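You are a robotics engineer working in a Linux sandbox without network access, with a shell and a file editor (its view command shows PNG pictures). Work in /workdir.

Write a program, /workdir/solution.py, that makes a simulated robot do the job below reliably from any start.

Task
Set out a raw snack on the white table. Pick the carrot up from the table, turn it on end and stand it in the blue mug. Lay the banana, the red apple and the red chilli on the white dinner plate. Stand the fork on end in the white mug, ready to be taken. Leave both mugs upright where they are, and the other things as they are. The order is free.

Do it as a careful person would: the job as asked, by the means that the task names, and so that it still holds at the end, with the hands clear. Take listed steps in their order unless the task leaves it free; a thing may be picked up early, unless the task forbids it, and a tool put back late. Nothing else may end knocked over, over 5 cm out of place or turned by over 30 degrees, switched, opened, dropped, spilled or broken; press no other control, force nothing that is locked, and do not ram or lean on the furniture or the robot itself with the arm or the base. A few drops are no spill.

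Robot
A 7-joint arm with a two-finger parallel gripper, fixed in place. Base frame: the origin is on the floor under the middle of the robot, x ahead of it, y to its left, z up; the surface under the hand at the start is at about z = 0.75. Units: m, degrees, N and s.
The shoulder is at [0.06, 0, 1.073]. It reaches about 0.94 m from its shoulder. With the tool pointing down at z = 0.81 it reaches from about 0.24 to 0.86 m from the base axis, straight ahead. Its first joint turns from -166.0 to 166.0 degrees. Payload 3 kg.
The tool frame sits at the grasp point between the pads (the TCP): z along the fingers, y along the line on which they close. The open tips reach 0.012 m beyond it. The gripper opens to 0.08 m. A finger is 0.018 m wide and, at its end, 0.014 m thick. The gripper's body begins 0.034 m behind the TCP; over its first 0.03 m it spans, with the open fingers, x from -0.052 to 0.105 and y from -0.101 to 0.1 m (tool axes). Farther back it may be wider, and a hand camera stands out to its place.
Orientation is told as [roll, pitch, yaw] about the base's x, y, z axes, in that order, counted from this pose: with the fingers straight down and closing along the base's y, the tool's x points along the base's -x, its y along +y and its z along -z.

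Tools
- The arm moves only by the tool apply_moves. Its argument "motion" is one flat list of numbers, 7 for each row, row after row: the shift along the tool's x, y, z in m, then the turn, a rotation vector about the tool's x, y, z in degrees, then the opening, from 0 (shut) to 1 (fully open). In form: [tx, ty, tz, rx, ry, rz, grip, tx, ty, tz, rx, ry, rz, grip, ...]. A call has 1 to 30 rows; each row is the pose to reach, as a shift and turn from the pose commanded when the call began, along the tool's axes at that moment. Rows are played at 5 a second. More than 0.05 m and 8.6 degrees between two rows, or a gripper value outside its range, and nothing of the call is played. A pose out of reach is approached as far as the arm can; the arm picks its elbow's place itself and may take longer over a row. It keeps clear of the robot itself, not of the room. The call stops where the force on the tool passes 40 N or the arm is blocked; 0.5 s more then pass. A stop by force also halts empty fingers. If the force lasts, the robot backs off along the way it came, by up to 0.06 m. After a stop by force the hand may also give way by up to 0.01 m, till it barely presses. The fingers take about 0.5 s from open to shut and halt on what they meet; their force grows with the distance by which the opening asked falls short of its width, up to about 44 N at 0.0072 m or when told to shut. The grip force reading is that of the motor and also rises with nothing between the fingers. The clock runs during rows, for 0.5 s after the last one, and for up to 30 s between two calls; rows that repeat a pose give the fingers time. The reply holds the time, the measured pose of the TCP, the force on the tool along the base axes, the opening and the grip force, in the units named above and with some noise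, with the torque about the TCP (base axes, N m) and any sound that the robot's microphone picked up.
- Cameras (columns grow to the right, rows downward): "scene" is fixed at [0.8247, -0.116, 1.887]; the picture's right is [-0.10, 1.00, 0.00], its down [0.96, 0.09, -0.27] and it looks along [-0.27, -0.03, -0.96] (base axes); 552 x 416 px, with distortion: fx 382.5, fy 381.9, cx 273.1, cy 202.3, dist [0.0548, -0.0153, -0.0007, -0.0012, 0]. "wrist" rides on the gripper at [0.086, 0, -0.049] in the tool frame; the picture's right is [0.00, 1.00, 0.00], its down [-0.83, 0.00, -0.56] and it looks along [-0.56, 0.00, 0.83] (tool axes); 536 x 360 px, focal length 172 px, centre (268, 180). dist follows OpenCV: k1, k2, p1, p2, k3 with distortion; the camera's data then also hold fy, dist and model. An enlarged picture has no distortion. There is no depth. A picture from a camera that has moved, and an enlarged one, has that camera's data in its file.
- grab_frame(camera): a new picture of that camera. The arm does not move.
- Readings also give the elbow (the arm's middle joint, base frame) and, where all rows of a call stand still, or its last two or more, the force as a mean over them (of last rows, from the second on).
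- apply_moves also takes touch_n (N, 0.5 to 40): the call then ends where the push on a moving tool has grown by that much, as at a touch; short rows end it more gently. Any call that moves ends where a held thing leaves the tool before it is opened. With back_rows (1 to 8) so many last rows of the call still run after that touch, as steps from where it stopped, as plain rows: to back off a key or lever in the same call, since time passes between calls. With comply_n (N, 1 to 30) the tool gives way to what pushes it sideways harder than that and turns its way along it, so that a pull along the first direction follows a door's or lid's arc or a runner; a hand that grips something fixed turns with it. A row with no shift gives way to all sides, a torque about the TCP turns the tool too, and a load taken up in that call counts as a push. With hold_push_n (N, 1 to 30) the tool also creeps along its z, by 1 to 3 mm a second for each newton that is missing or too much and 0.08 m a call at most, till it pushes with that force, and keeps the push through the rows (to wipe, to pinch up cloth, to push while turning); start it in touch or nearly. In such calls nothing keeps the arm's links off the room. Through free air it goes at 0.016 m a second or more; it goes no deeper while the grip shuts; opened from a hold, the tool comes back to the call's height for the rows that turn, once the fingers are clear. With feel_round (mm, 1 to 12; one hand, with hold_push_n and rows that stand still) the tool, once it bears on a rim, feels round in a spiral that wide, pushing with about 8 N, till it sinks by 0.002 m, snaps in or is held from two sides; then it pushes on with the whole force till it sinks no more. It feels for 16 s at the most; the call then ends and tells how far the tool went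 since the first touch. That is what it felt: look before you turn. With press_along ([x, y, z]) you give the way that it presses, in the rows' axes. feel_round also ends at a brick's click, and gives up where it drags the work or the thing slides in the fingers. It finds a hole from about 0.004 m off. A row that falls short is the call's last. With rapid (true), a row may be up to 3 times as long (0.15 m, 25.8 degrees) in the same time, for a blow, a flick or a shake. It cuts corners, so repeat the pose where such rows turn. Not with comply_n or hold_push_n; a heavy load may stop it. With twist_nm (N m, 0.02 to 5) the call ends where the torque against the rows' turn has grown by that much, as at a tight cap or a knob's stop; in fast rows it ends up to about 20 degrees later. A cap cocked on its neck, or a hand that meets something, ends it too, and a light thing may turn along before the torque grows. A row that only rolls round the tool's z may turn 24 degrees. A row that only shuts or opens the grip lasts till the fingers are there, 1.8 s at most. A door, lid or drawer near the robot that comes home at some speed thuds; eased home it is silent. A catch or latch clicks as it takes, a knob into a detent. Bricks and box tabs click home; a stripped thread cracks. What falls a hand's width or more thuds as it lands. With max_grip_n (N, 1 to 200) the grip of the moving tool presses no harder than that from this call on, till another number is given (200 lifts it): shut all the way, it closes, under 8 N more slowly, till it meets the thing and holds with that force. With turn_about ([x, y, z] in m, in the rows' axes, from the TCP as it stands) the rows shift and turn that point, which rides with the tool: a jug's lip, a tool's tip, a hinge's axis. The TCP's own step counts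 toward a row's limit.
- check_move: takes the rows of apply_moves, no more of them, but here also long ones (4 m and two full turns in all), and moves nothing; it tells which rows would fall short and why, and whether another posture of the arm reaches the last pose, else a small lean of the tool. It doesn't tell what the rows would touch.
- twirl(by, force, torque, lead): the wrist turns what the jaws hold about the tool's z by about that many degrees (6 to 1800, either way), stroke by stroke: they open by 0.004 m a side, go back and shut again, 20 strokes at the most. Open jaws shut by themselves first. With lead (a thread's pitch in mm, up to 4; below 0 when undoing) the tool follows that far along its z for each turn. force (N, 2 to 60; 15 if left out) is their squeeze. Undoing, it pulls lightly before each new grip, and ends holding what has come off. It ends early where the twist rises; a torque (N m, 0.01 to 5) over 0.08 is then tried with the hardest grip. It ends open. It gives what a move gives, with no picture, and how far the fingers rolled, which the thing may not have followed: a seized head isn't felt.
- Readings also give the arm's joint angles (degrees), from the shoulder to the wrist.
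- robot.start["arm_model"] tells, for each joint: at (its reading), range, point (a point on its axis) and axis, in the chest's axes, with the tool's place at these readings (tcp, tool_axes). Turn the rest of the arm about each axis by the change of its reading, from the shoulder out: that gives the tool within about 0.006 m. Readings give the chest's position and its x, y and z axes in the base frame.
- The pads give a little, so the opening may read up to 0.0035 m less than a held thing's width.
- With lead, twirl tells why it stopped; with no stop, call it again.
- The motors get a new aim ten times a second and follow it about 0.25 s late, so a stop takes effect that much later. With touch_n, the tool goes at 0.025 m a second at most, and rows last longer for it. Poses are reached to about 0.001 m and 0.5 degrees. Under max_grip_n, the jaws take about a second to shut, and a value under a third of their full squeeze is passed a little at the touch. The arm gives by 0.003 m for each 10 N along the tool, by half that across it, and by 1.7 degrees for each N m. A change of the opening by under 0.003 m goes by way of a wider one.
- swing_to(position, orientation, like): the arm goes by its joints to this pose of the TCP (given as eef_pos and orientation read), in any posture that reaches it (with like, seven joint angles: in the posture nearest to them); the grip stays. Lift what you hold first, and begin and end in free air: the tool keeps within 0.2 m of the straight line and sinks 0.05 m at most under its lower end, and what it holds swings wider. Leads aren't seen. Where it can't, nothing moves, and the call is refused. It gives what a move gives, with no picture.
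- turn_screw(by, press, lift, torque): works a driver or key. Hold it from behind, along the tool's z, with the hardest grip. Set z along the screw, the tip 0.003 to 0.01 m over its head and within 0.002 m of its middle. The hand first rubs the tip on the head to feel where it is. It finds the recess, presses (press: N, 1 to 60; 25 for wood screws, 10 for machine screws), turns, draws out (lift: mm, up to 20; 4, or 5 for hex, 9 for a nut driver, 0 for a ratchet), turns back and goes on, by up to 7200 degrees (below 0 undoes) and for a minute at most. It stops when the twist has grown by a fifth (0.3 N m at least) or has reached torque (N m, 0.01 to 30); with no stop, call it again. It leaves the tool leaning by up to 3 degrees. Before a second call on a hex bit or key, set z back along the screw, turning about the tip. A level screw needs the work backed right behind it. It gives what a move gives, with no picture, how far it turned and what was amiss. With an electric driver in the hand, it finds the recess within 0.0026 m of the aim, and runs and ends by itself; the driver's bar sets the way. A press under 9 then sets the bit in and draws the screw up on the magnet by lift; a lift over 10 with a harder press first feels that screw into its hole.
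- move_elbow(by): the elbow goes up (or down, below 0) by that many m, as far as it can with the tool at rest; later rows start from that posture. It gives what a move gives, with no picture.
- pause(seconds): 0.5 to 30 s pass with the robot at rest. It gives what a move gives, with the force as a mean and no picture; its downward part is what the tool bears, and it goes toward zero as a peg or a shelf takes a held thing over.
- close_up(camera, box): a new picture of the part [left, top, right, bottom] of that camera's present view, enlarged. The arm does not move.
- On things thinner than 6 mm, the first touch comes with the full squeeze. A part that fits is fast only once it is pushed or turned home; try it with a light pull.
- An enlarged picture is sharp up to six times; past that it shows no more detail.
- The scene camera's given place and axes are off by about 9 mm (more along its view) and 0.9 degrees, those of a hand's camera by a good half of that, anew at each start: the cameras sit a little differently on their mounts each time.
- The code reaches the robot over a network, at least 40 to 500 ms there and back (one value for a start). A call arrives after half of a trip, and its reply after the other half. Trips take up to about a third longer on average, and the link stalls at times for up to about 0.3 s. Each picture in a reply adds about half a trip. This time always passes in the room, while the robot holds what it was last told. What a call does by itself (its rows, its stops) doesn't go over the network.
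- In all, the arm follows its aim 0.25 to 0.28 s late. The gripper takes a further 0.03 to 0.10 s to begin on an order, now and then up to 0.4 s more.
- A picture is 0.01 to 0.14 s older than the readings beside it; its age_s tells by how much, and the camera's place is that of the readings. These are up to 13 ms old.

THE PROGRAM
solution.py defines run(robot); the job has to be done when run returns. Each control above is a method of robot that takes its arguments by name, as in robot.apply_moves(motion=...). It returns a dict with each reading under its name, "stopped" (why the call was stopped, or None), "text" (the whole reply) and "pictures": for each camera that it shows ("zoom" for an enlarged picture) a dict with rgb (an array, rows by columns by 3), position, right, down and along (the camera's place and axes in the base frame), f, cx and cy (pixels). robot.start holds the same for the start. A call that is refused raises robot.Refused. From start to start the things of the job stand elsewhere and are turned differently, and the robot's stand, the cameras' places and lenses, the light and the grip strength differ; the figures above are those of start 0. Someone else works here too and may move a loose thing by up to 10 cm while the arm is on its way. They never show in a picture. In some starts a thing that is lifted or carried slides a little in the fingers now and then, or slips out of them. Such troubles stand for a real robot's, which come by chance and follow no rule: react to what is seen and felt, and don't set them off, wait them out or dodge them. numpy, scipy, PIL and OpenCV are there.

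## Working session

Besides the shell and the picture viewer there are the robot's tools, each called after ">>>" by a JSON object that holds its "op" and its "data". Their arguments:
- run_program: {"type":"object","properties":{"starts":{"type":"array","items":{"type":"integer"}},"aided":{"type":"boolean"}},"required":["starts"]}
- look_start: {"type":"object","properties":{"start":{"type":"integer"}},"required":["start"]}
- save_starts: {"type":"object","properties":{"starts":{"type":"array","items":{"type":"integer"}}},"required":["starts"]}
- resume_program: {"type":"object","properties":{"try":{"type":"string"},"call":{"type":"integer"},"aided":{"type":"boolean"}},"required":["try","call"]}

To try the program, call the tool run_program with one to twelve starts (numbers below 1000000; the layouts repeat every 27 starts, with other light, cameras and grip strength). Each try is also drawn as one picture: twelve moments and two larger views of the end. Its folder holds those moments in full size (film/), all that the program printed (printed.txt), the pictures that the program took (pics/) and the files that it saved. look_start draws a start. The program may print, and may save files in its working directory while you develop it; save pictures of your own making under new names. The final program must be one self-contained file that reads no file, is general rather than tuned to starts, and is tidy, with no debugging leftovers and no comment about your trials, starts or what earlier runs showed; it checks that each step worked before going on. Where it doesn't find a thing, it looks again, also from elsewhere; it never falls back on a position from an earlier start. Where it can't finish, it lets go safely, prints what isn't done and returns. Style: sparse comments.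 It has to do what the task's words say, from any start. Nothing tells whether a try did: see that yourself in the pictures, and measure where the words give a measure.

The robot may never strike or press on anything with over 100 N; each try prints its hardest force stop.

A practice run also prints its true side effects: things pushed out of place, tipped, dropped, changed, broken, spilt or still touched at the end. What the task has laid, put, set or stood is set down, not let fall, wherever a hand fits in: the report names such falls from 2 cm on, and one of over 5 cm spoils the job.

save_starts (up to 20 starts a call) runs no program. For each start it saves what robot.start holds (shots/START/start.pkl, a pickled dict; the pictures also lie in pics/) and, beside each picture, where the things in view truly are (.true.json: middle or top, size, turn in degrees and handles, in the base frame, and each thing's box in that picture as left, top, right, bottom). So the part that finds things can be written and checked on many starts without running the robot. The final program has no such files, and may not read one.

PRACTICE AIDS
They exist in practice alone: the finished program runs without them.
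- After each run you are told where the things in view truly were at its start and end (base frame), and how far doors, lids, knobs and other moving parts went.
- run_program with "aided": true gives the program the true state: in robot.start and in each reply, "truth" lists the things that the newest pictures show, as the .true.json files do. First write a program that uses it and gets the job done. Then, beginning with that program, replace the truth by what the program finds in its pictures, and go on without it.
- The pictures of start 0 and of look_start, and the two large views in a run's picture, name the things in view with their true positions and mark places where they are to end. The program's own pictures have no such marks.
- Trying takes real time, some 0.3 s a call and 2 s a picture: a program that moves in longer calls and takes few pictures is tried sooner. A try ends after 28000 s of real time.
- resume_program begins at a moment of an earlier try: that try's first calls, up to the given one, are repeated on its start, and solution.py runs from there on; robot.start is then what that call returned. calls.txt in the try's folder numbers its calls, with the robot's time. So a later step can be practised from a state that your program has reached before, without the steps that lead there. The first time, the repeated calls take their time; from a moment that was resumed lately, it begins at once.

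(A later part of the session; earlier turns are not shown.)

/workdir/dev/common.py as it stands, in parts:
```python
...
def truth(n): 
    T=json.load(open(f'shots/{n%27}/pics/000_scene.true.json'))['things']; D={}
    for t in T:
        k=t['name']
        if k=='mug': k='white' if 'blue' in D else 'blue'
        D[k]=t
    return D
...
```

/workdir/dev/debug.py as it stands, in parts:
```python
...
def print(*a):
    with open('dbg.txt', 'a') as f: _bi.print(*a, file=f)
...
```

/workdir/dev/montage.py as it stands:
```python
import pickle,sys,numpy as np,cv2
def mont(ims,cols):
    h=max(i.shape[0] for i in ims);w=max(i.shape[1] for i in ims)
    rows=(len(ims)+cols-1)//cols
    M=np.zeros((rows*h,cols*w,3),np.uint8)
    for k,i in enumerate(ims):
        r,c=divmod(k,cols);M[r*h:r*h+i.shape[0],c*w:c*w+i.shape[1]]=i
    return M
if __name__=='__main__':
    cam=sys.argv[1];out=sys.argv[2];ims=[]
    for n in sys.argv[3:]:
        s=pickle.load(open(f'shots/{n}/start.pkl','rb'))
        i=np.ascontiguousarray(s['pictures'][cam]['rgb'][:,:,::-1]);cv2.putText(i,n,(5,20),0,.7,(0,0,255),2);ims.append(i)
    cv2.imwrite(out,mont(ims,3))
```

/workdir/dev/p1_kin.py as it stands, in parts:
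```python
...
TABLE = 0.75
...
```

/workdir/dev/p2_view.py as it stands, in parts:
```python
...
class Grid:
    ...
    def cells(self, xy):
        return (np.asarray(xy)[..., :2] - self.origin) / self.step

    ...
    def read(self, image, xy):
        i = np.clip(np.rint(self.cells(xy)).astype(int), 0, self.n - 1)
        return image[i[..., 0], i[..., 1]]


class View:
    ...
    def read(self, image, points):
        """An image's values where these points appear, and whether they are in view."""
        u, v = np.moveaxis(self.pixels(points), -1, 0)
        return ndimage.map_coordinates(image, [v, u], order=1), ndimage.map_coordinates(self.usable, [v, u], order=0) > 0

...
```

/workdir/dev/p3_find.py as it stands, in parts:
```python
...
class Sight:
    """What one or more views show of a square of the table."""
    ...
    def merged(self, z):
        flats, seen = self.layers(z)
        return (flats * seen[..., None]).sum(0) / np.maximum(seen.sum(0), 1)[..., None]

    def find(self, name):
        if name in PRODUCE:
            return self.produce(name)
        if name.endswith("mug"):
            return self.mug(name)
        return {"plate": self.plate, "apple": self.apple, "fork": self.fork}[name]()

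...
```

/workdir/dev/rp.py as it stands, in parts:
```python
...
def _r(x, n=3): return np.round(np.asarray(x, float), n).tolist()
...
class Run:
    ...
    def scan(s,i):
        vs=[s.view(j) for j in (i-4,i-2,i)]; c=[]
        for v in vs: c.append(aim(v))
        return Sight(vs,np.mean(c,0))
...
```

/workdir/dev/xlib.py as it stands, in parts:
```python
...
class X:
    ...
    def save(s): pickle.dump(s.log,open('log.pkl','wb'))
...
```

```bash
cd /workdir && cat dev/p4_arm.py dev/p5_plan.py
```

```text
# ---------------------------------------------------------------- the arm

FULL_OPENING = 0.08
CLEAR = TABLE + 0.125  # above the mugs and the cup
FINGER = np.array([[x, y, z] for x in (-0.009, 0.009)
                   for y, z in ((0, 0.012), (0.014, 0.012), (0, -0.006), (0.018, -0.008), (0.025, -0.028))])
# Balls (x, y, z, radius) that fill out the palm, its block, the camera and the last link.
BODY = np.array([[x, y, -0.042, 0.008] for x in (-0.011, 0.011) for y in np.linspace(-0.093, 0.093, 13)]
                + [[0, y, -0.078, 0.029] for y in np.linspace(-0.072, 0.072, 7)]
                + [[-0.044, y, z, 0.008] for y in (-0.008, 0.008) for z in (-0.048, -0.072)]
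                + [[0.089, 0, -0.06, 0.021], [0.065, 0, -0.075, 0.012], [0.045, 0, -0.085, 0.012]]
                + [[0, 0, -0.15, 0.05], [0, 0, -0.22, 0.06], [0, -0.065, -0.13, 0.025], [0, 0.065, -0.13, 0.025]])
NO_LOAD = np.zeros((0, 4))


class Trouble(Exception):
    """A step did not go as it should."""


def fingers(opening):
    """Corners of both fingers in the tool frame, as balls of no size, for one opening or for many."""
    one = FINGER + np.multiply.outer(opening, Y / 2)[..., None, :]
    both = np.concatenate([one, one * [1, -1, 1]], -2)
    return np.concatenate([both, np.zeros(both.shape[:-1] + (1,))], -1)


def placed(balls, p, R):
    """Balls of the tool frame in the base frame, for each pose."""
    centres = p[..., None, :] + balls[..., :3] @ np.swapaxes(R, -1, -2)
    return np.concatenate([centres, np.broadcast_to(balls[..., 3:], centres.shape[:-1] + (1,))], -1)


def undersides(balls):
    return balls[..., 2] - balls[..., 3]


def angle_between(R, S):
    return np.degrees(Rotation.from_matrix(np.swapaxes(R, -1, -2) @ S).magnitude())


def resample(p, R, pace):
    """Evenly paced rows along a chain of poses, the last one repeated."""
    steps = np.maximum(np.linalg.norm(np.diff(p, axis=0), axis=1) / pace, angle_between(R[:-1], R[1:]) / 6)
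    done = np.concatenate([[0], np.cumsum(steps + 1e-6)])
    rows = np.append(np.linspace(0, done[-1], int(done[-1]) + 2)[1:], done[-1])
    return np.column_stack([np.interp(rows, done, c) for c in p.T]), Slerp(done, Rotation.from_matrix(R))(rows).as_matrix()


class Arm:
    """Motion in the base frame; `ceiling` tells how high each ball has to stay on the way."""

    def __init__(self, robot, ceiling):
        self.robot, self.ceiling, self.model = robot, ceiling, Kinematics(robot.start)
        self.opening, self.load, self.camera_offset = FULL_OPENING, NO_LOAD, np.zeros(6)
        self.note(robot.start)

    def note(self, reply, aim=None):
        self.p, self.q = np.array(reply["eef_pos"]), np.array(reply["joint angles"])
        self.R = Rotation.from_euler("xyz", reply["orientation"], degrees=True).as_matrix() @ TOOL_DOWN
        self.width, self.stopped = reply["grip_width"], reply.get("stopped")
        arrived = (aim is not None and not self.stopped
                   and np.linalg.norm(aim[0] - self.p) < 0.004 and angle_between(aim[1], self.R) < 2)
        self.aim = aim if arrived else (self.p, self.R)
        return arrived

    def play(self, p, R, **options):
        p0, R0 = self.aim
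        rows = np.column_stack([(p - p0) @ R0, Rotation.from_matrix(R0.T @ R).as_rotvec(degrees=True),
                                np.full(len(p), self.opening / FULL_OPENING)])
        return self.note(self.robot.apply_moves(motion=rows.ravel().tolist(), **options), (p[-1], R[-1]))

    def follow(self, p, R, pace=0.04, **options):
        """Go through a chain of poses at `pace` metres a row; tells whether the last was reached."""
        p, R = resample(np.vstack([self.aim[0], p]), np.concatenate([[self.aim[1]], R]), pace)
        for part in np.array_split(np.arange(len(p)), 1 + len(p) // 25):
            arrived = self.play(p[part], R[part], **options)
            if self.stopped:
                break
        return arrived

    def line(self, p, pace=0.04, **options):
        return self.follow(p, self.aim[1][None], pace, **options)

    def grip(self, opening, **options):
        self.opening, aim = min(opening, FULL_OPENING), self.aim
        self.play(aim[0][None], aim[1][None], **options)
        self.aim = aim

    def holding(self):
        return len(self.load) > 0 and self.width > 0.0012

    def check_load(self):
        if len(self.load) and not self.holding():
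            raise Trouble("it slipped out of the fingers")

    def release(self):
        """Open a little, rise out of the way, and open fully."""
        self.load = NO_LOAD
        self.grip(max(self.opening, self.width + 0.016))
        self.line(self.cleared(*self.aim), 0.015)
        self.grip(FULL_OPENING)

    def outline(self, p, R):
        return placed(np.vstack([fingers(self.opening), BODY, self.load]), p, R)

    def cleared(self, p, R):
        """The place straight above at which the hand and its load are over all low things."""
        return p + max(0.0, CLEAR - undersides(self.outline(p, R)).min()) * UP

    def route(self, p, R, q):
        """Poses along the joints' way to a posture, raised over whatever lies beneath."""
        joints = np.linspace(self.q, q, 4 + int(np.abs(q - self.q).max() / 3))
        ps, Rs = self.model.forward(joints)[:2]
        balls = np.concatenate([self.outline(ps, Rs), self.model.links(joints)], 1)
        z = ps[:, 2] + (self.ceiling(balls) - undersides(balls)).max(1)
        z = np.maximum(z, np.linspace(self.p[2], p[2], len(z)))
        ps[:, 2] = np.minimum(np.maximum.accumulate(z), np.maximum.accumulate(z[::-1])[::-1])
        return np.vstack([ps, p]), np.concatenate([Rs, [R]])

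    def can_follow(self, p, R, most_strain):
        q, ok = self.q[None], True
        for pose in zip(p, R):
            q, ok = self.model.refine(pose[0][None], pose[1][None], q, steps=4)
            if not ok[0]:
                return False
        return self.model.strain(q)[0] < most_strain

    def overhead(self, p, R, q):
        """A pose above the given one that is high enough to swing from."""
        reach = np.linalg.norm(self.load[:, :3], axis=1).max(initial=0)
        z = max(p[2], self.ceiling(np.array([[*p, 2.0]]))[0] + 0.07 + reach)
        pulls = np.array([0, 0.04, -0.04, 0.08, -0.08, 0.12, 0.18])
        ps = at_height(p, z) + np.outer(pulls, unit(at_height(self.model.shoulder - p, 0)))
        qs, ok = self.model.refine(ps, np.tile(R, (len(ps), 1, 1)), np.tile(q, (len(ps), 1)))
        k = np.argmin(np.where(ok, self.model.strain(qs), 99) + 20 * np.abs(pulls))
        return ps[k], R, qs[k]

    def glide(self, p, R, q):
        if np.linalg.norm(p - self.aim[0]) < 0.001 and angle_between(R, self.aim[1]) < 0.5:
            return True
        return self.follow(*self.route(p, R, q), pace=0.03 if len(self.load) else 0.045)

    def swing(self, p, R, q):
        orientation = Rotation.from_matrix(R @ TOOL_DOWN).as_euler("xyz", degrees=True)
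        try:
            return self.note(self.robot.swing_to(position=p.tolist(), orientation=orientation.tolist(), like=q.tolist()), (p, R))
        except self.robot.Refused:
            return self.glide(p, R, q)

    def travel(self, p, R, q):
        """Go to a pose in free air: a load by a low and even path, else by a swing overhead."""
        if len(self.load) and self.can_follow(*self.route(p, R, q), self.model.strain(q[None])[0] + 1.5) and self.glide(p, R, q):
            return self.check_load()
        for move, pose in ((self.glide, self.overhead(*self.aim, self.q)), (self.swing, self.overhead(p, R, q)),
                           (self.glide, (p, R, q))):
            self.check_load()
            arrived = move(*pose)
        self.check_load()
        if not arrived:
            raise Trouble("the arm did not get there")

    def look(self, box=None):
        """A view from the hand camera, without what the hand and its load hide."""
        reply = self.robot.close_up(camera="wrist", box=box) if box else self.robot.grab_frame(camera="wrist")
        view = View(reply["pictures"]["zoom" if box else "wrist"], self.camera_offset)
        p, R = view.tool()
        finger = np.column_stack(combinations([-0.012, 0.012], self.width / 2 + np.array([-0.004, 0.028]), [0.015, -0.036]))
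        palm = np.column_stack(combinations([-0.02, 0.022], [-0.104, 0.104], [-0.03, -0.05]))
        load = self.load[:, None, :3] + (self.load[:, None, 3:] + 0.006) * SPHERE
        for bodies in (np.array([finger, finger * [1, -1, 1], palm]), load):
            view.usable[view.cover(p + bodies @ R.T)] = 0
        return view


# ---------------------------------------------------------------- planning

HOVER = 0.11  # the hand comes straight down, and goes straight up, by this much
Move = namedtuple("Move", "cost thing grasp goal end")


class Options(SimpleNamespace):
    """Arrays with one row for each option."""

    def __getitem__(self, rows):
        return Options(**{key: value[rows] for key, value in vars(self).items()})

    def best(self, count, groups=None):
        """The cheapest options, of each group if groups are given."""
        order = np.argsort(self.cost)
        order = order[np.isfinite(self.cost[order])]
        groups = np.zeros(len(self.cost)) if groups is None else groups
        return self[np.array([k for g in np.unique(groups) for k in order[groups[order] == g][:count]], int)]


def clearance(balls, posts):
    """The least gap between each set of balls and the posts."""
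    x, y, z, radius = np.ascontiguousarray(np.moveaxis(balls, -1, 0), np.float32)
    gap = np.ones(x.shape, np.float32)
    for px, py, core, top, rounding in np.float32(posts):
        out, up = np.sqrt((x - px) ** 2 + (y - py) ** 2) - core, z - top
        outside = np.sqrt(np.maximum(out, 0) ** 2 + np.maximum(up, 0) ** 2)
        gap = np.minimum(gap, outside + np.minimum(np.maximum(out, up), 0) - rounding)
    return (gap - radius).min(-1)


def tightness(gap, wanted, least):
    """The cost of a gap: none from `wanted` on, steep under `least`."""
    return 3 * np.clip(1 - gap / wanted, 0, 1) ** 2 + np.maximum(least - gap, 0) / 0.0004


class Planner:
    """Chooses a grasp together with the way to set the thing down."""

    def __init__(self, model, floor):
        self.model, self.floor, self.failures = model, floor, []

    def weigh(self, options, posts):
        """Add the cost of coming near things, of stretching, and of repeating what failed."""
        stretch = self.model.stretch(options.p, options.R)
        options.cost = options.cost + np.where(stretch < 0.997, (np.maximum(stretch - 0.94, 0) / 0.04) ** 2, np.inf)
        options = options.best(6000)
        body = placed(BODY, options.p, options.R)
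        hand = np.concatenate([placed(fingers(options.opening), options.p, options.R), body], 1)
        posts = posts[apart(posts[:, None], options.p[None, ::20]).min(1, initial=9) < 0.2 + posts[:, 2]]
        options.cost += tightness((undersides(body) - self.floor(body)).min(1), 0.012, 0.004)
        options.cost += tightness(clearance(hand, posts), 0.018, 0.003)
        for p, R in self.failures:
            options.cost += 4 * np.exp(-(apart(options.p, p) / 0.03) ** 2 - (angle_between(options.R, R) / 25) ** 2)
        return options

    def pose_arm(self, options, posts, wrists=(0,)):
        """Add the posture above each pose, and the strain there and at the pose itself."""
        q, strain = self.model.inverse(options.p, options.R, wrists)
        options.q, ok = self.model.refine(options.p + HOVER * UP, options.R, q, steps=10)
        options.cost = options.cost + np.where(ok, (strain + self.model.strain(options.q)) / 2, np.inf)
        links = self.model.links(q)
        options.cost += tightness(np.minimum(clearance(links, posts), undersides(links).min(1) - TABLE - 0.02), 0.04, 0.01)
        return options

    def apple_grasps(self, apple):
        yaw, pitch = combinations(np.arange(0.0, 360, 7.5), np.arange(-40.0, 41, 10))
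        R = turn(UP, yaw) @ TOOL_DOWN @ turn(Y, pitch)
        return Options(p=apple.centre - 0.005 * R[:, :, 2], R=R, squared=R, cost=(pitch / 30) ** 2,
                       opening=np.full(len(R), FULL_OPENING), width=np.full(len(R), 2 * APPLE_RADIUS),
                       group=pitch + 1000 * (yaw // 120))

    def rod_grasps(self, thing, upright):
        """Grasps across a long thing; `squared` is how the hand will sit on it once the jaws have turned it."""
        length = thing.along[-1]
        if upright:
            # Just clear of the mug's rim, the fork arches highest and the carrot is thickest.
            stations, ideal = np.arange(0.104, length - 0.02, 0.006), 0.108
            skews, rolls = [0.0], [-10.0, -5, 0, 5, 10]
        else:
            ideal = np.average(thing.along, weights=thing.radii ** 2)
            stations = np.linspace(0.15, 0.8, 8) * length
            skews = [-15.0, 0, 15] if thing.name == "banana" else [-45.0, -30, -15, 0, 15, 30, 45]
            rolls = [-20.0, -10, 0, 10, 20]
        s, flip, skew, pitch, roll, margin, back = combinations(
            stations, [0.0, 180], skews, np.arange(-42.0, 43, 7), rolls, [0.011, 0.006], [-0.002, 0.003])

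        def spine_at(s):
            return np.column_stack([np.interp(s, thing.along, c) for c in thing.spine.T])

        middle, width = spine_at(s), 2 * np.interp(s, thing.along, thing.radii)
        squared = turn(UP, heading(spine_at(s + 0.015) - spine_at(s - 0.015)) + flip) @ TOOL_DOWN @ turn(Y, pitch) @ turn(X, roll)
        R = turn(UP, skew) @ squared
        opening = (width + 0.018 * np.abs(np.sin(np.radians(skew)))) / np.cos(np.radians(skew)) + 2 * margin
        tips = placed(fingers(opening), middle, R)
        back = np.maximum(back, (self.floor(tips) + 0.0012 - tips[..., 2]).max(1) / -R[:, 2, 2])
        bite = 0.012 - back + 0.003 * np.abs(np.tan(np.radians(pitch)))
        cost = (((s - ideal) / 0.025) ** 2 + (skew / 20) ** 2 + (roll / 12) ** 2 + (pitch / (45 if upright else 25)) ** 2
                + (0.011 - margin) * 150 + (back - back.min()) * 30 + 2 * tightness(bite, 0.012, 0.003))
        return Options(p=middle - back[:, None] * R[:, :, 2], R=R, squared=squared, cost=cost,
                       opening=opening, width=width, group=pitch + 1000 * flip)

    def grasps(self, thing, upright, posts):
        options = self.apple_grasps(thing) if thing.name == "apple" else self.rod_grasps(thing, upright)
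        slant = np.degrees(np.arccos(-(options.R @ CAMERA_AXES)[:, 2, 2]))
        options.cost += (np.maximum(slant - 52, 0) / 12) ** 2
        options = self.weigh(options, posts)
        if thing.name != "apple":
            hand = [placed(balls, options.p, options.R) for balls in (fingers(options.opening), BODY)]
            options.cost += tightness(clearance(np.concatenate(hand, 1), thing.posts()), 0.004, 0.002)
        options = self.pose_arm(options.best(16, options.group), posts)
        return options.best(2, options.group)

    def spots_on_plate(self, thing, plate, posts, spare_middle):
        """Turns and places for a thing's centre on the plate, clear of the others and of the apple's place."""
        out, bearing, yaw = combinations(np.arange(0, 0.075, 0.007), np.arange(0.0, 360, 15), np.arange(0.0, 360, 15))
        R = turn(UP, yaw)
        p = at_height(plate.centre + out[:, None] * turn(UP, bearing)[:, :, 0], 0)
        balls = placed(np.column_stack([thing.spine - thing.centre, thing.radii]), p, R)
        p[:, 2] = (plate.floor(balls) - undersides(balls)).max(1)
        balls[..., 2] += p[:, 2:]
        reach = apart(balls, plate.centre)
        cost = tightness(PLATE_RADIUS - (reach + thing.radii).max(1), 0.04, 0.015)
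        cost += np.average(reach ** 2, 1, thing.radii ** 2) / (0.04 if spare_middle else 0.02) ** 2
        cost += tightness(clearance(balls, posts), 0.05 if spare_middle else 0.012, 0.003)
        if spare_middle:
            cost += tightness((reach - thing.radii).min(1) - APPLE_RADIUS, 0.008, 0.0)
        cost[(out == 0) & (bearing > 0)] = np.inf
        return Options(p=p, R=R, cost=cost).best(3, yaw)

    def spots_on_table(self, thing, sight, posts):
        """Turns and places nearby for a long thing's centre, where it lies clear and across the arm's reach."""
        out, bearing, yaw = combinations([0.06, 0.1, 0.14, 0.18], np.arange(0.0, 360, 15), np.arange(0.0, 360, 15))
        R, p = turn(UP, yaw), thing.centre + out[:, None] * turn(UP, bearing)[:, :, 0]
        p[:, 2] -= np.median(self.floor(thing.spine)) - TABLE
        balls = placed(np.column_stack([thing.spine - thing.centre, thing.radii]), p, R)
        outward, axis = at_height(p - self.model.shoulder, 0), unit(balls[:, -1, :3] - balls[:, 0, :3])
        cost = ((np.linalg.norm(outward, axis=1) - 0.48) / 0.07) ** 2 + 4 * (axis * unit(outward)).sum(1) ** 2
        cost += tightness(clearance(balls, posts), 0.07, 0.02)
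        cost[~(sight.bare(balls) & (self.floor(balls) == TABLE)).all(1)] = np.inf
        return Options(p=p, R=R, cost=cost).best(3, yaw)

    def spots_in_mug(self, thing, mug):
        """Turns and places for a thing's centre that stand it on its first end, leaning away from the hand."""
        depth = MUG_HEIGHT - MUG_FLOOR
        k = np.argmin(np.abs(thing.along - depth))
        axis = unit(thing.spine[k] - thing.spine[0])
        side = unit(np.cross(UP, axis))
        bearing, lean = combinations(np.arange(0.0, 360, 15), [10.0, 16, 22, 28])
        leaning = turn(Y, lean - 90) @ np.array([axis, side, np.cross(axis, side)])
        ahead = ((thing.spine[:k + 1] - thing.spine[0]) @ leaning[:, 0].T).T
        room = np.sqrt((MUG_BORE - 0.005 - thing.thickness) ** 2 - (thing.radii - thing.thickness) ** 2)[:k + 1]
        offset, least = (room - ahead).min(1), (-room - ahead).max(1)
        R = turn(UP, bearing) @ leaning
        foot = at_height(mug.centre + offset[:, None] * turn(UP, bearing)[:, :, 0], TABLE + MUG_FLOOR + thing.thickness[0])
        return Options(p=foot + R @ (thing.centre - thing.spine[0]), R=R,
                       cost=((lean - 14) / 12) ** 2 + tightness(offset - least, 0.016, 0.002))

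    def pair(self, thing, grasps, spots, posts):
        """The cheapest pairing of a grasp with a spot, as the hand's pose at that spot; None if there is none."""
        if not len(grasps.cost) or not len(spots.cost):
            return None
        g, m = combinations(np.arange(len(grasps.cost)), np.arange(len(spots.cost)))
        options = Options(p=spots.p[m] + apply(spots.R[m], grasps.p[g] - thing.centre), R=spots.R[m] @ grasps.squared[g],
                          cost=grasps.cost[g] + spots.cost[m], grasp=g, spot=m,
                          opening=np.minimum(grasps.width[g] + 0.014, FULL_OPENING))
        options = self.weigh(options, posts)
        tips = placed(fingers(options.opening), options.p, options.R)
        options.cost += (np.maximum(self.floor(tips) - tips[..., 2], 0).max(1) / 0.007) ** 2
        options, chosen = options.best(1500), None
        for first in range(0, len(options.cost), 300):
            batch = options[first:first + 300]
            if chosen is not None and chosen.cost < batch.cost[0] + 0.7:
                break
            batch = self.pose_arm(batch, posts, (0, 70, -70) if spots.R[0, 2, 2] < 0.9 else (0,))
            batch.cost += np.abs(batch.q - grasps.q[batch.grasp]).max(1) / 120
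            k = batch.cost.argmin()
            if batch.cost[k] < (np.inf if chosen is None else chosen.cost):
                chosen = batch[k]
        return chosen
```

```bash
cd /workdir && cat dev/p6_job.py; cat dev/rp.py dev/sm.py dev/t_plan.py dev/t_x.py
```

```text
# ---------------------------------------------------------------- the job

GOALS = {"banana": "plate", "chilli": "plate", "apple": "plate", "carrot": "blue mug", "fork": "white mug"}
NAMES = ["plate", "blue mug", "white mug", *GOALS]
SQUEEZE = {"banana": 25, "chilli": 20, "apple": 30, "carrot": 40, "fork": 40}
SCAN_BOX, SCAN_HEIGHT = [89, 0, 447, 240], 0.39
SCAN_TILT = 23.0  # from the tool's z to the middle of the scan box
SCAN_STEPS = 0.06 * turn(UP, np.array([90.0, 210, 330]))[:, :, 0]
STANDING_TOP = {"blue mug": 0.18, "white mug": 0.205}
AWKWARD = 20  # a way into a mug that costs more is tried only after the thing has been laid more handily
TRIES = 6


class Table:
    """What is known of the things on the table."""

    def __init__(self):
        self.known, self.last_seen, self.clutter = {}, {}, {}
        self.standing = set()  # mugs in which something stands

    def floor(self, points):
        return self.known["plate"].floor(points) if "plate" in self.known else np.full(points.shape[:-1], TABLE)

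    def tall_posts(self):
        posts = [[*self.known[mug].centre[:2], 0.075, TABLE + STANDING_TOP[mug], 0] for mug in self.standing]
        return np.array(posts).reshape(-1, 5)

    def ceiling(self, balls):
        """How high the underside of each ball has to stay while the arm travels."""
        level = np.full(balls.shape[:-1], CLEAR)
        for x, y, core, top, _ in self.tall_posts():
            level = np.where(apart(balls, [x, y]) < balls[..., 3] + core + 0.03, np.maximum(level, top + 0.025), level)
        return level

    def posts(self, near, without):
        things = [thing.posts() for name, thing in self.known.items() if name != without]
        return np.vstack([self.clutter[near], self.tall_posts(), *things])

    def in_place(self, name):
        if GOALS[name] != "plate":
            return GOALS[name] in self.standing
        if name not in self.known or "plate" not in self.known:
            return False
        thing, middle = self.known[name], self.known["plate"].centre
        return apart(thing.centre, middle) < 0.085 and apart(thing.spine, middle).max() < PLATE_RADIUS

    def record(self, thing):
        self.known[thing.name], self.last_seen[thing.name] = thing, thing.centre

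    def spot(self, sight, name):
        """Find a thing in a sight, and note it."""
        found = sight.find(name)
        if name in self.standing and any(apart(xy, self.known[name].centre) < 0.01 for xy in sight.mugs()):
            found = self.known[name]  # what stands in it may hide its colour and its handle
        if isinstance(found, Thing):
            found = found.shifted((np.median(self.floor(found.spine)) - TABLE) * UP)
        if found:
            self.record(found)
        return found

    def study(self, sight, name):
        """Take in a scan that was aimed at one thing, with what is in it and round it; that thing, or None."""
        found = self.spot(sight, name)
        if found is None:
            return None
        for other in NAMES:
            old = self.known.get(other)
            if GOALS.get(other) == name == "plate":
                if not self.spot(sight, other) and self.in_place(other):
                    del self.known[other]
            elif GOALS.get(other) == name:
                self.standing.discard(name)
                if sight.standing(other, found):
                    self.standing.add(name)
            elif old and other not in (name, "fork") and apart(old.centre, found.centre) < 0.2:
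                new = self.spot(sight, other)
                if new and other not in GOALS and apart(new.centre, old.centre) < 0.012:
                    self.record(old)
        clutter, own = sight.clutter(), np.vstack([thing.posts() for thing in self.known.values()])
        self.clutter[name] = clutter[~(apart(clutter[:, None], own[None]) < own[:, 2] + own[:, 4] + 0.006).any(1)]
        return found


class Job:
    def __init__(self, robot):
        self.robot, self.table = robot, Table()
        self.arm = Arm(robot, self.table.ceiling)
        self.planner = Planner(self.arm.model, self.table.floor)
        scene = robot.start["pictures"]["scene"]
        position, along = np.array(scene["position"]), np.array(scene["along"])
        self.middle = position + along * (TABLE - position[2]) / along[2]
        self.sight = self.just_scanned = self.doubted = None
        self.fallen = set()

    def survey(self):
        """Take wide views of the table, calibrate the hand camera with them, and note what they show."""
        arm, centre = self.arm, self.middle * min(1, 0.6 / np.linalg.norm(self.middle[:2]))
        yaw, tilt = np.array([[0.0, -60, -60, 60, 60], [34, 34, 4, 4, 34]])
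        R = turn(UP, heading(centre) + 90 + yaw) @ TOOL_DOWN @ turn(Y, tilt)
        shifts = [[0, 0, 0], [0.06, 0.05, 0], [-0.06, 0.05, 0.04], [0.05, -0.07, 0], [-0.05, -0.05, 0.04]]
        p = at_height(centre, TABLE + 0.38) + shifts - R @ CAMERA_PLACE
        views = []
        for pose in zip(p, R, arm.model.inverse(p, R)[0]):
            arm.travel(*pose)
            views.append(arm.look())
        offset = mount_offset(views, centre)
        if offset is not None:
            arm.camera_offset = offset
        for view in views:
            view.correct(arm.camera_offset)
        sight = Sight(views, self.middle, wide=True)
        for name in NAMES:
            self.table.spot(sight, name)

    def scan(self, xy):
        """Three views from above a place, with the hand turned the way that is easiest for the arm."""
        arm = self.arm
        yaw, lean = combinations(np.arange(0.0, 360, 30), [0.0, 12, 24, 36])
        leaning = turn(np.cross(at_height(xy - arm.model.shoulder, 0), UP), lean)
        R = leaning @ turn(UP, yaw) @ TOOL_DOWN @ turn(Y, SCAN_TILT)
        gaze = R @ turn(Y, -SCAN_TILT)[:, 2]
        p = at_height(xy, TABLE) + gaze * SCAN_HEIGHT / gaze[:, 2:] - R @ CAMERA_PLACE
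        q, strain = map(np.array, zip(*[arm.model.inverse(p + step, R) for step in SCAN_STEPS]))
        cost = lean / 8 + strain.mean(0) + np.abs(q[0] - arm.q).max(1) / 100 + np.ptp(q, axis=0).max(1) / 50
        k, views = cost.argmin(), []
        if not np.isfinite(cost[k]):
            return None
        arm.travel(p[k] + SCAN_STEPS[0], R[k], q[0, k])
        for step in SCAN_STEPS:
            if views:
                arm.line(p[k] + step)
            views.append(arm.look(SCAN_BOX))
        return Sight(views, xy)

    def scene(self, side):
        """The scene camera's view with the arm out of the way."""
        R = turn(UP, np.array([np.clip(heading(self.middle) + 85 * side, -140, 140)]))
        p, R = R @ [0.42, 0, TABLE + 0.38], R @ TOOL_DOWN
        self.arm.travel(p[0], R[0], self.arm.model.inverse(p, R)[0][0])
        height, width = self.robot.start["pictures"]["scene"]["rgb"].shape[:2]
        picture = self.robot.close_up(camera="scene", box=[0, 0, width, height])["pictures"]["zoom"]
        return Sight([View(picture)], self.middle, wide=True)

    def guesses(self, name):
        """Places to look for a thing, the likeliest first."""
        last = self.table.last_seen.get(name)
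        if last is not None:
            yield last
        for side in (-1, 1) if heading(self.middle) > 0 else (1, -1):
            thing = self.scene(side).find(name)
            if thing:
                yield thing.centre
        out, bearing = combinations([0.42, 0.72], heading(self.middle) + np.array([-48, -24, 0, 24, 48]))
        places = out[:, None] * turn(UP, bearing)[:, :, 0]
        yield from places[np.argsort(apart(places, self.middle if last is None else last))]

    def locate(self, name):
        """Find a thing in a scan from right above it."""
        if self.just_scanned == name:
            return self.table.known[name]
        self.just_scanned = None
        for xy in self.guesses(name):
            for _ in range(3):
                self.sight = self.scan(xy)
                found = self.sight and self.table.study(self.sight, name)
                if not found:
                    break
                if apart(found.centre, xy) < 0.07:
                    self.just_scanned = name
                    return found
                xy = found.centre
        raise Trouble(f"the {name} is nowhere to be seen")

    def ending(self, thing, grasps, goal):
        """The best of some grasps, with the hand's pose for setting the thing down at its goal, or else nearby."""
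        posts = self.table.posts(goal.name if goal else thing.name, thing.name)
        if goal is None:
            spots = self.planner.spots_on_table(thing, self.sight, posts)
        elif goal.name == "plate":
            spare_middle = thing.name != "apple" and not self.table.in_place("apple")
            spots = self.planner.spots_on_plate(thing, goal, posts, spare_middle)
        else:
            spots = self.planner.spots_in_mug(thing, goal)
        return self.planner.pair(thing, grasps, spots, posts)

    def plan(self, thing, goal):
        """The cheapest move of a thing; its goal is None where it had better be laid more handily first."""
        def move(thing, goal, extra=0.0):
            grasps = self.planner.grasps(thing, isinstance(goal, Mug), self.table.posts(thing.name, thing.name))
            end = self.ending(thing, grasps, goal)
            return [Move(end.cost + extra, thing, grasps[end.grasp], goal, end)] if end else []

        moves = move(thing, goal)
        if thing.name == "carrot":
            moves += move(thing.reversed(), goal, AWKWARD / 2)  # on its tip it leans more
        if isinstance(goal, Mug) and all(m.cost > AWKWARD for m in moves):
            moves += move(thing, None, AWKWARD / 2)
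        if not moves:
            raise Trouble("no way was found to move it")
        return min(moves, key=lambda m: m.cost)

    def drift(self, thing, grasp):
        """How far the thing lies to the side of the planned grasp, as the hand sees it; None if it has moved."""
        sight, axis = Sight([self.arm.look()], thing.centre), unit(thing.spine[-1] - thing.spine[0])
        if thing.name == "fork":
            score, seen = sight.fork_near((thing.spine[0] + thing.spine[-1])[:2] / 2, heading(axis))
            seen = seen if score > 0.6 else None
        else:
            seen = sight.find(thing.name)
        if seen is None or apart(seen.centre, thing.centre) > 0.02:
            return None
        if np.linalg.norm(np.cross(unit(seen.spine[-1] - seen.spine[0]), axis)) > 0.2:
            return None
        side = unit(at_height(grasp.R[:, 1], 0))
        shift = (seen.centre - thing.centre) @ side
        return side * shift if abs(shift) < 0.008 else None

    def doubt(self, thing):
        """Break off for a fresh scan, unless such a scan has already shown the thing at this same place."""
        before, self.doubted = self.doubted, thing.centre
        if before is None or apart(before, thing.centre) > 0.005:
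            raise Trouble("it is not where it was")

    def pick(self, thing, grasp):
        arm, name = self.arm, thing.name
        arm.travel(grasp.p + HOVER * UP, grasp.R, grasp.q)
        shift = self.drift(thing, grasp)
        if shift is None:
            self.doubt(thing)
        p = grasp.p + shift if name == "apple" and shift is not None else grasp.p
        arm.grip(grasp.opening)
        arm.follow(p + np.outer([HOVER - 0.02, 0], UP), np.array([grasp.R] * 2), 0.01, touch_n=4)
        if np.linalg.norm(arm.p - p) > 0.004:
            self.planner.failures.append((grasp.p, grasp.R))
            raise Trouble("the hand met something on its way down")
        if name != "apple" and not lies_there(arm.look(), thing):
            self.doubt(thing)
        arm.grip(0, max_grip_n=SQUEEZE[name])
        if not 0.6 * grasp.width < arm.width < 1.3 * grasp.width + 0.004:
            raise Trouble("the fingers did not get hold of it")
        arm.load = np.column_stack([(thing.spine - grasp.p) @ grasp.squared, thing.radii])
        del self.table.known[name]
        arm.line(p + HOVER * UP, 0.02)
        arm.check_load()

    def goal_stays(self, goal, end):
        """Whether the plate or mug is still at its place, seen from where the load does not hide it."""
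        arm, p, q = self.arm, end.p + HOVER * UP, end.q
        if isinstance(goal, Mug):
            side, back = unit(at_height(end.R[:, 1], 0)), -unit(at_height(end.R[:, 2], 0))
            ps = p + np.array([[0.12, 0.09], [-0.12, 0.09], [0.16, 0.0], [-0.16, 0.0]]) @ [side, back]
            qs, ok = arm.model.refine(ps, np.array([end.R] * 4), np.array([q] * 4))
            k = np.argmin(np.where(ok, arm.model.strain(qs), 99) + [0, 0, 1, 1] + apart(ps, arm.p))
            p, q = ps[k], qs[k]
        arm.travel(p, end.R, q)
        sight = Sight([arm.look()], goal.centre)
        radius = MUG_RADIUS - 0.0025 if isinstance(goal, Mug) else PLATE_RADIUS
        rings = sight.rings(sight.edge_field(goal.centre[2]), radius, 0.0025)
        near = [(score, xy) for score, xy in rings if apart(xy, goal.centre) < 0.07]
        return bool(near) and apart(near[0][1], goal.centre) < 0.01 and near[0][0] > 0.6 * rings[0][0]

    def carry(self, move):
        """Bring the load over its goal, wherever that now is; the hand's pose for setting it down."""
        goal, end = move.goal, move.end
        for _ in range(3):
            if goal is None or self.goal_stays(goal, end):
                break
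            before, goal = goal, self.locate(goal.name)
            self.just_scanned = None
            end = self.ending(move.thing, move.grasp[None], goal)
            if end is None or end.cost > move.end.cost + AWKWARD:
                raise Trouble("it cannot be set down with this hold")
            if apart(before.centre, goal.centre) < 0.005:
                break
        self.arm.travel(end.p + HOVER * UP, end.R, end.q)
        return end

    def lower(self, p, slack):
        """Go down to a pose, and up to `slack` lower, until the load bears; tells how far above it the hand stopped."""
        arm = self.arm
        if arm.line(p + 0.025 * UP, 0.01, touch_n=2.5):
            arm.line(p - slack * UP, 0.002, touch_n=1.5)
        arm.check_load()
        return arm.p[2] - p[2]

    def lay(self, thing, end):
        arm = self.arm
        tips = placed(fingers(arm.width + 0.016), end.p, end.R)
        if self.lower(end.p, min(0.012, (tips[:, 2] - self.table.floor(tips)).min() - 0.001)) > 0.02:
            raise Trouble("it met something on its way down")
        self.table.record(Thing(thing.name, placed(arm.load, arm.p, arm.R)[:, :3], thing.radii))
        self.fallen.discard(thing.name)
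        arm.release()

    def stand(self, thing, mug, end):
        if self.lower(end.p, 0.012) > 0.025:
            raise Trouble("it met something on its way into the mug")
        self.table.standing.add(mug.name)
        self.table.last_seen[thing.name] = self.arm.p
        self.arm.release()

    def bring(self, name, goal):
        thing = self.locate(name)
        self.just_scanned = None
        move = self.plan(thing, goal)
        try:
            self.pick(move.thing, move.grasp)
            end = self.carry(move)
            if isinstance(move.goal, Mug):
                self.stand(move.thing, goal, end)
            else:
                self.lay(move.thing, end)
        except (Trouble, self.robot.Refused) as trouble:
            print(f"{name}: {trouble}")
            self.let_go(move.thing, move.grasp)

    def let_go(self, thing, grasp):
        """After trouble: lay a held thing back where it came from, and clear the table with an open hand."""
        arm = self.arm
        try:
            if arm.holding():
                arm.line(arm.cleared(arm.p, arm.R), 0.02)
                arm.travel(grasp.p + HOVER * UP, grasp.R, grasp.q)
                return self.lay(thing, grasp)
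        except (Trouble, self.robot.Refused) as trouble:
            print(f"{thing.name}: {trouble}")
        if len(arm.load):
            self.fallen.add(thing.name)
            self.table.last_seen[thing.name] = placed(arm.load, arm.p, arm.R)[:, :3].mean(0)
        arm.release()

    def settle(self, name):
        """Bring a thing to its place, until a scan of that place shows it there; what fell on the plate is laid anew."""
        for tries_left in range(TRIES, -1, -1):
            goal = self.locate(GOALS[name])
            if not tries_left or self.table.in_place(name) and (name not in self.fallen or isinstance(goal, Mug)):
                break
            self.bring(name, goal)

    def run(self):
        steps = [self.survey, partial(self.locate, "white mug"), partial(self.locate, "blue mug")]
        for step in steps + [partial(self.settle, name) for name in GOALS] * 2:
            try:
                step()
            except (Trouble, self.robot.Refused) as trouble:
                print(f"Put off: {trouble}")
        left = [name for name in GOALS if not self.table.in_place(name)]
        print("Not done: " + ", ".join(left) if left else "The snack is set out.")


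def run(robot):
    Job(robot).run()
exec(open('dev/common.py').read())
for _p in sorted(glob.glob('dev/p[4-6]*.py')): exec(open(_p).read())
import re, lg
def _r(x, n=3): return np.round(np.asarray(x, float), n).tolist()
def _tilt(R): return round(float(np.degrees(np.arccos(-R[2, 2]))))
class Replay:
    Refused=Exception
    def __init__(s,L): s.L=L; s.start=L[0][2]; s.i=0
    def close_up(s,**k): return s.L[s.i][2]
    grab_frame=close_up
class Run:
    def __init__(s,run):
        s.L=lg.load(run); s.dbg=open(lg.folder(run)+'/dbg.txt').read(); s.name=run
        s.rob=Replay(s.L); s.job=Job(s.rob); s.arm=s.job.arm
        s.arm.camera_offset=np.array(eval(re.search(r'survey \((\[.*?\])',s.dbg).group(1)))/1000
    def view(s,i):
        s.rob.i=i; j=i
        while 'grip_width' not in s.L[j][2]: j-=1
        s.arm.note(s.L[j][2]); return s.arm.look(SCAN_BOX if s.L[i][0]=='close_up' else None)
    def scan(s,i):
        vs=[s.view(j) for j in (i-4,i-2,i)]; c=[]
        for v in vs: c.append(aim(v))
        return Sight(vs,np.mean(c,0))
    def studies(s):
        for m in re.finditer(r"\[(\d+)\].* study \('([a-z ]+)', (None|\[.*?\])",s.dbg): yield int(m.group(1)),m.group(2),eval(m.group(3))
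    def truth(s,i,name):
        return [t for t in s.L[i][2].get('truth',[]) if name in t['name']]
def runs(*ns):
    for n in ns:
        for d in sorted(glob.glob(f'runs/{n:03d}_start*')): yield Run(f"{n}:{d.split('start')[1]}")
# terse summary of runs: anomalies only
exec(open('dev/common.py').read())
import re, lg
def _r(x, n=3): return np.round(np.asarray(x, float), n).tolist()
def names(T):
    D={}
    for t in T:
        k=t['name']
        if k in('carrot','banana','apple','chilli','fork','dinner plate'): D[k]=t
        if k=='mug': D['mug%d'%('mug0' in D)]=t
    return D
for a in sys.argv[1:]:
  for d in sorted(glob.glob(f'runs/{int(a):03d}_start*'),key=lambda d:int(d.split('start')[1])):
    run=f"{a}:{d.split('start')[1]}"; L=lg.load(run,False); dbg=open(d+'/dbg.txt').read().split('\n'); ev=[]
    for l in dbg:
        m=re.match(r' *\[(\d+)\]',l); i=int(m.group(1)) if m else (ev[-1][0] if ev and 0 else None)
        if m: last=i
        odd=(not m and l and 'snack' not in l) or 'STOP' in l or 'SOUND' in l or 'None' in l or 'False)' in l and 'lower' not in l or ' scene' in l or "'rev'" in l or 'ASIDE' in l
        odd=odd or ('survey' in l and '[])' not in l) or ('plan' in l and float(re.search(r"'end', ([\d.]+)",l).group(1))>12)
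        odd=odd or ('lower' in l and abs(float(re.search(r"lower \(([-\d.]+)",l).group(1)))>.011)
        if odd: ev.append((last,re.sub(r't=\S+ (cpu=\S+ )?','',l.strip())[:170]))
    prev={}; hold=None; ref=None; p=R=None
    for i,(n,kw,r,tag) in enumerate(L):
        if not isinstance(r,dict) or not r.get('truth'): continue
        if 'eef_pos' in r: p=np.array(r['eef_pos']); R=Rotation.from_euler('xyz',r['orientation'],degrees=True).as_matrix()@TOOL_DOWN; w=r['grip_width']
        D=names(r['truth'])
        if 'mug1' not in D: D.pop('mug0',None)
        if kw.get('max_grip_n') and w>.002:
            hold=min((k for k in D if 'mug' not in k and 'plate' not in k),key=lambda k:np.linalg.norm(D[k]['centre']-p),default=None); ref=None
        for k,t in D.items():
            c=np.array(t['centre'])
            if k==hold:
                h=(c-p)@R
                if 'release' in tag or w<.002: 
                    if 'release' in tag and 'grip' in tag and n=='apply_moves' and k in prev and prev[k][2]-c[2]>.012: ev.append((i,f'  fall {k} {_r(prev[k]-c)}'))
                    hold=None
                elif ref is not None and np.linalg.norm(h-ref)>.0035 and k!='banana': ev.append((i,f'  slide {k} {np.int32(np.round((h-ref)*1000)).tolist()} {tag[-22:]}'))
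                ref=h
            elif k in prev and np.linalg.norm(c-prev[k])>(.004 if 'release' not in tag or 'mug' in k or 'plate' in k else .03): ev.append((i,f'  MOVED {k} {np.int32((c-prev[k])*1000).tolist()} {tag[-22:]} hand {int(np.linalg.norm(prev[k]-pp)*1000)}->{int(np.linalg.norm(prev[k]-p)*1000)}'))
            prev[k]=c
        pp=p
    fin={}
    for l in L:
        if isinstance(l[2],dict) and l[2].get('truth'): fin.update(names(l[2]['truth']))
    print('==',run,'calls',len(L),'tilts',[fin[k]['tilt'] for k in('carrot','fork') if k in fin],dbg[-2][:40])
    for i,e in sorted(ev,key=lambda e:e[0]): print('  ',e if e[0]=='[' else f'({i}) {e}')
exec(open('dev/rp.py').read())
offs=pickle.load(open('dev/offs.pkl','rb'))
only=[a for a in sys.argv[1:] if a in GOALS] or list(GOALS)
for n,L in logs():
    if str(n) not in sys.argv[1:] and 'all' not in sys.argv: continue
    S=scans(L,offs[n]); T=truth(n); keys=list(S)
    job=Job(SimpleNamespace(start=pickle.load(open(f'shots/{n}/start.pkl','rb'))))
    SS={name:Sight(S[k],true_xy(T,name)[0]) for name,k in zip(['carrot','blue mug','banana','plate','apple','chilli','fork','white mug'],keys)}
    for name in NAMES: job.table.spot(SS[name],name)
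    for name in NAMES: job.table.study(SS[name],name)
    for name,g in GOALS.items():
        if name not in only:
            if g!='plate': job.table.standing.add(g)
            continue
        t0=time.time(); t=job.table.known[name]; job.sight=SS[name]
        try: _,w,gr,goal,e=job.plan(t,job.table.known[g])
        except Trouble as x: print(n,name,x); continue
        ld=(w.spine-gr.p)@gr.squared; k=np.argmin(np.linalg.norm(ld,axis=1))
        print(n,name,'rev' if w is not t else '' if goal else 'ASIDE','grasp',_r(gr.cost,1),_r(gr.p),'s',_r((gr.p-w.spine[0])@unit(w.spine[-1]-w.spine[0])),'grp',gr.group,'end',_r(e.cost,1),_r(e.p-at_height(job.table.known[g].centre,0)),_tilt(e.R),[int(x) for x in e.q],round(time.time()-t0,1))
        ly=placed(np.column_stack([ld,w.radii]),e.p,e.R)
        if g=='plate': job.table.known[name]=Thing(name,ly[:,:3],w.radii)
        else: job.table.standing.add(g); del job.table.known[name]
exec(open('dev/rp.py').read())
r=Run('10:20'); J=r.job
for i,name,c in r.studies():
    if i>92: break
    S=Sight(r.scan(i).views,c); J.table.study(S,name); J.sight=S
    if name=='carrot': del J.table.known[name]
t=J.table.known['fork']; print(_r(t.spine[[0,-1]]),J.table.standing)
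g=J.planner.grasps(t,True,J.table.posts('fork','fork'))
for k in range(0,len(g.cost),2): print(_r(g.cost[k],1),g.group[k],_r(g.p[k]),np.int32(g.q[k]))
e=J.ending(t,g,J.table.known['white mug']); print(e.cost,g.group[e.grasp],_tilt(e.R)); print(_r(J.table.clutter['fork']))
print(r.scan(169).find('fork'))
```

```bash
cd /workdir && cat dev/common.py dev/lg.py && cat > dev/t_x.py <<'EOF'
exec(open('dev/rp.py').read())
r=Run('10:20'); J=r.job
S=r.scan(169)
fn=Sight.fork_near
def g(s,xy,a):
    sc,t=fn(s,xy,a); print(round(sc,2),_r(t.spine[[0,-1]])); return sc,t
Sight.fork_near=g
f=S.find('fork'); print(f and _r(f.spine[[0,-1]]))
print(r.truth(169,'fork'))
im=np.clip(S.merged(TABLE+.009)*230,0,255).astype(np.uint8).copy()
if f:
    for p in f.spine: cv2.circle(im,tuple(np.int32(S.grid.cells(p))[::-1].tolist()),1,(255,0,0),-1)
Image.fromarray(im).resize((900,900)).save('view/fp.png')
EOF
python3 dev/t_x.py; grep -n "study" runs/010_start20/dbg.txt
```

```text
import pickle,glob,sys,time,json
for _p in sorted(glob.glob('dev/p[1-3]*.py')): exec(open(_p).read())
sys.path.insert(0,'dev')
from montage import mont
def logs():
    for f in sorted(glob.glob('runs/00[45]_start*/log.pkl')+glob.glob('data/*_start*/log.pkl')):
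        yield int(f.split('_start')[1].split('/')[0]),pickle.load(open(f,'rb'))
def calviews(L):
    vs=[View(l[1]) for l in L if l[0].startswith('cal')]
    for v in vs:
        v.usable[300:]=0; v.usable[220:,120:230]=0; v.usable[220:,306:416]=0; v.usable[260:,40:230]=0; v.usable[260:,306:496]=0
    return vs
def truth(n): 
    T=json.load(open(f'shots/{n%27}/pics/000_scene.true.json'))['things']; D={}
    for t in T:
        k=t['name']
        if k=='mug': k='white' if 'blue' in D else 'blue'
        D[k]=t
    return D
def u8(im): return np.clip(im[...,::-1]*210,0,255).astype(np.uint8).copy()
def hide_fingers(v,w=.08):
    p,R=v.tool()
    for s in (-1,1):
        v.usable[v.cover((p+np.array(combinations([-.012,.012],[s*(w/2-.004),s*(w/2+.02)],[.015,-.03])).T@R.T)[None])]=0
    return v
def scans(L,o):
    names=[l[0][:-2] for l in L if l[0].endswith('_0')]
    return {k:[hide_fingers(View(l[1],o)) for l in L if l[0][:-2]==k] for k in names}
NAMES=['plate','blue mug','white mug','apple','banana','carrot','chilli','fork']
def true_xy(T,name):
    t=T[{'plate':'dinner plate','blue mug':'blue','white mug':'white'}.get(name,name)]; c=np.array(t['centre'][:2])
    if 'mug' in name: c=c-.019*(turn(UP,t['yaw'])[:2,0])
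    return c,t
def err(T,name,th):
    if th is None: return 'NONE'
    c,t=true_xy(T,name); x=th.centre[:2]; extra=''
    if name in('fork','carrot'):
        x=(th.spine[0]+th.spine[-1])[:2]/2; d=turn(UP,t['yaw'])[:2,:2]; e=(x-c)@d*1000
        return f"{e[0]:.0f},{e[1]:.0f},{wrap(heading(th.spine[0]-th.spine[-1])-t['yaw']+(180 if name=='carrot' else 0)):.0f}°"
    if 'mug' in name: extra=f",{wrap(heading(th.handle)-t['yaw']):.0f}°"
    return f"{np.linalg.norm(x-c)*1000:.1f}"+extra
def undist(p):
    K=np.array([[p['f'],0,p['cx']-.5],[0,p['fy'],p['cy']-.5],[0,0,1]]); K2=K.copy(); K2[1,1]=p['f']
    return dict(p,rgb=cv2.undistort(p['rgb'],K,np.array(p['dist'],float),None,K2))
def aim(v): return v.position+v.axes[:,2]*(TABLE-v.position[2])/v.axes[2,2]
def pic(f):
    d=json.load(open(f[:-4]+'.json')); d['rgb']=cv2.imread(f)[...,::-1]; return d
import pickle,sys,glob,numpy as np,cv2
sys.path.insert(0,'dev'); from montage import mont
def folder(run):
    a,_,b=run.partition(':'); return glob.glob(f'runs/{int(a):03d}_start{b or "*"}')[0]
def load(run,pics=True):
    d=folder(run); L=pickle.load(open(d+'/log.pkl','rb'))
    fs=sorted((f for f in glob.glob(d+'/pics/*.png') if not f.split('/')[-1].startswith('000_')),key=lambda f:int(f.split('/')[-1].split('_')[0]))
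    if pics:
        ps=[p for l in L[1:] if isinstance(l[2],dict) for p in l[2].get('pictures',{}).values()]
        assert len(ps)==len(fs),(len(ps),len(fs))
        for p,f in zip(ps,fs): p['rgb']=cv2.imread(f)[...,::-1]
    return L
if __name__=='__main__':
    mode,run=sys.argv[1:3]; L=load(run)
    if mode=='calls':
        for i in range(int(sys.argv[3]),min(len(L),int(sys.argv[4])+1)):
            n,kw,r,tag=L[i]
            if isinstance(r,str): print(i,n,r); continue
            print(i,n[:5],tag,len(kw.get('motion',[]))//7,*[r.get(k,'') for k in('time','eef_pos','grip_width','grasp_force','force','ft_torque')],(r.get('stopped') or '')[:50])
    if mode=='pics':
        idx=[int(a) for a in sys.argv[3:]] or [i for i,l in enumerate(L) if l[0]=='grab_frame' and 'survey' not in l[3]]
        ims=[]
        for i in idx:
            im=np.ascontiguousarray(list(L[i][2]['pictures'].values())[0]['rgb'][...,::-1]); cv2.putText(im,f'{i} {L[i][3]}',(5,16),0,.55,(0,0,255),2); ims.append(im)
        M=mont(ims,4 if len(ims)>6 else 3); s=min(1,1600/M.shape[1]); cv2.imwrite('view/a.png',cv2.resize(M,None,fx=s,fy=s,interpolation=cv2.INTER_AREA))
    if mode=='truth':
        for i in sys.argv[4:]:
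            for t in L[int(i)][2].get('truth',[]):
                if sys.argv[3] in t['name']: print(i,{k:v for k,v in t.items() if k not in('box','corners')})
0.7 [[1.076, -0.462, 0.771], [1.063, -0.656, 0.753]]
0.38 [[0.867, -0.457, 0.771], [0.968, -0.623, 0.753]]
0.36 [[1.053, -0.558, 0.771], [1.078, -0.751, 0.753]]
0.41 [[0.868, -0.458, 0.771], [0.968, -0.625, 0.753]]
[[1.076, -0.462, 0.771], [1.063, -0.656, 0.753]]
[{'name': 'fork', 'centre': [0.097, -0.344, 0.803], 'size': [0.195, 0.025, 0.022], 'yaw': 31.0, 'tilt': 154, 'foot_top_z': [0.75, 0.855], 'handles': [[0.077, -0.356, 0.818]]}]
3:[18] t=37 cpu=2.7 study ('white mug', [0.002, -0.398, 0.845], [], [])
4:[24] t=46 cpu=3.0 study ('blue mug', [0.307, -0.558, 0.845], [], [])
5:[30] t=57 cpu=2.6 study ('carrot', [0.421, -0.282, 0.763], [], [])
11:[53] t=107 cpu=3.8 study ('blue mug', [0.307, -0.558, 0.845], ['blue mug'], ['carrot'])
12:[59] t=117 cpu=3.0 study ('white mug', [0.001, -0.398, 0.845], ['blue mug'], ['carrot'])
13:[65] t=127 cpu=6.1 study ('fork', [0.177, -0.283, 0.758], ['blue mug'], ['carrot'])
18:[86] t=177 cpu=2.9 study ('white mug', [0.002, -0.398, 0.845], ['blue mug'], ['carrot'])
19:[92] t=187 cpu=6.0 study ('fork', [0.334, -0.372, 0.758], ['blue mug'], ['carrot'])
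24:[113] t=236 cpu=3.2 study ('white mug', [0.002, -0.398, 0.845], ['blue mug'], ['carrot'])
25:[119] t=246 cpu=6.5 study ('fork', [0.453, -0.304, 0.758], ['blue mug'], ['carrot'])
31:[143] t=305 cpu=2.9 study ('white mug', [0.002, -0.398, 0.845], ['blue mug', 'white mug'], ['fork'])
32:[149] t=314 cpu=2.9 study ('blue mug', [0.307, -0.558, 0.845], ['blue mug', 'white mug'], ['fork'])
33:[155] t=323 cpu=2.8 study ('white mug', [0.002, -0.398, 0.845], ['blue mug'], ['carrot'])
34:[161] t=331 cpu=4.7 study ('fork', None, ['blue mug'], ['carrot'])
36:[169] t=354 cpu=9.9 study ('fork', [0.896, -0.505, 0.758], ['blue mug'], ['carrot'])Traceback (most recent call last):
  File "/workdir/dev/t_x.py", line 13, in <module>
    Image.fromarray(im).resize((900,900)).save('view/fp.png')
    ^^^^^
NameError: name 'Image' is not defined. Did you mean: 'ndimage'?
```

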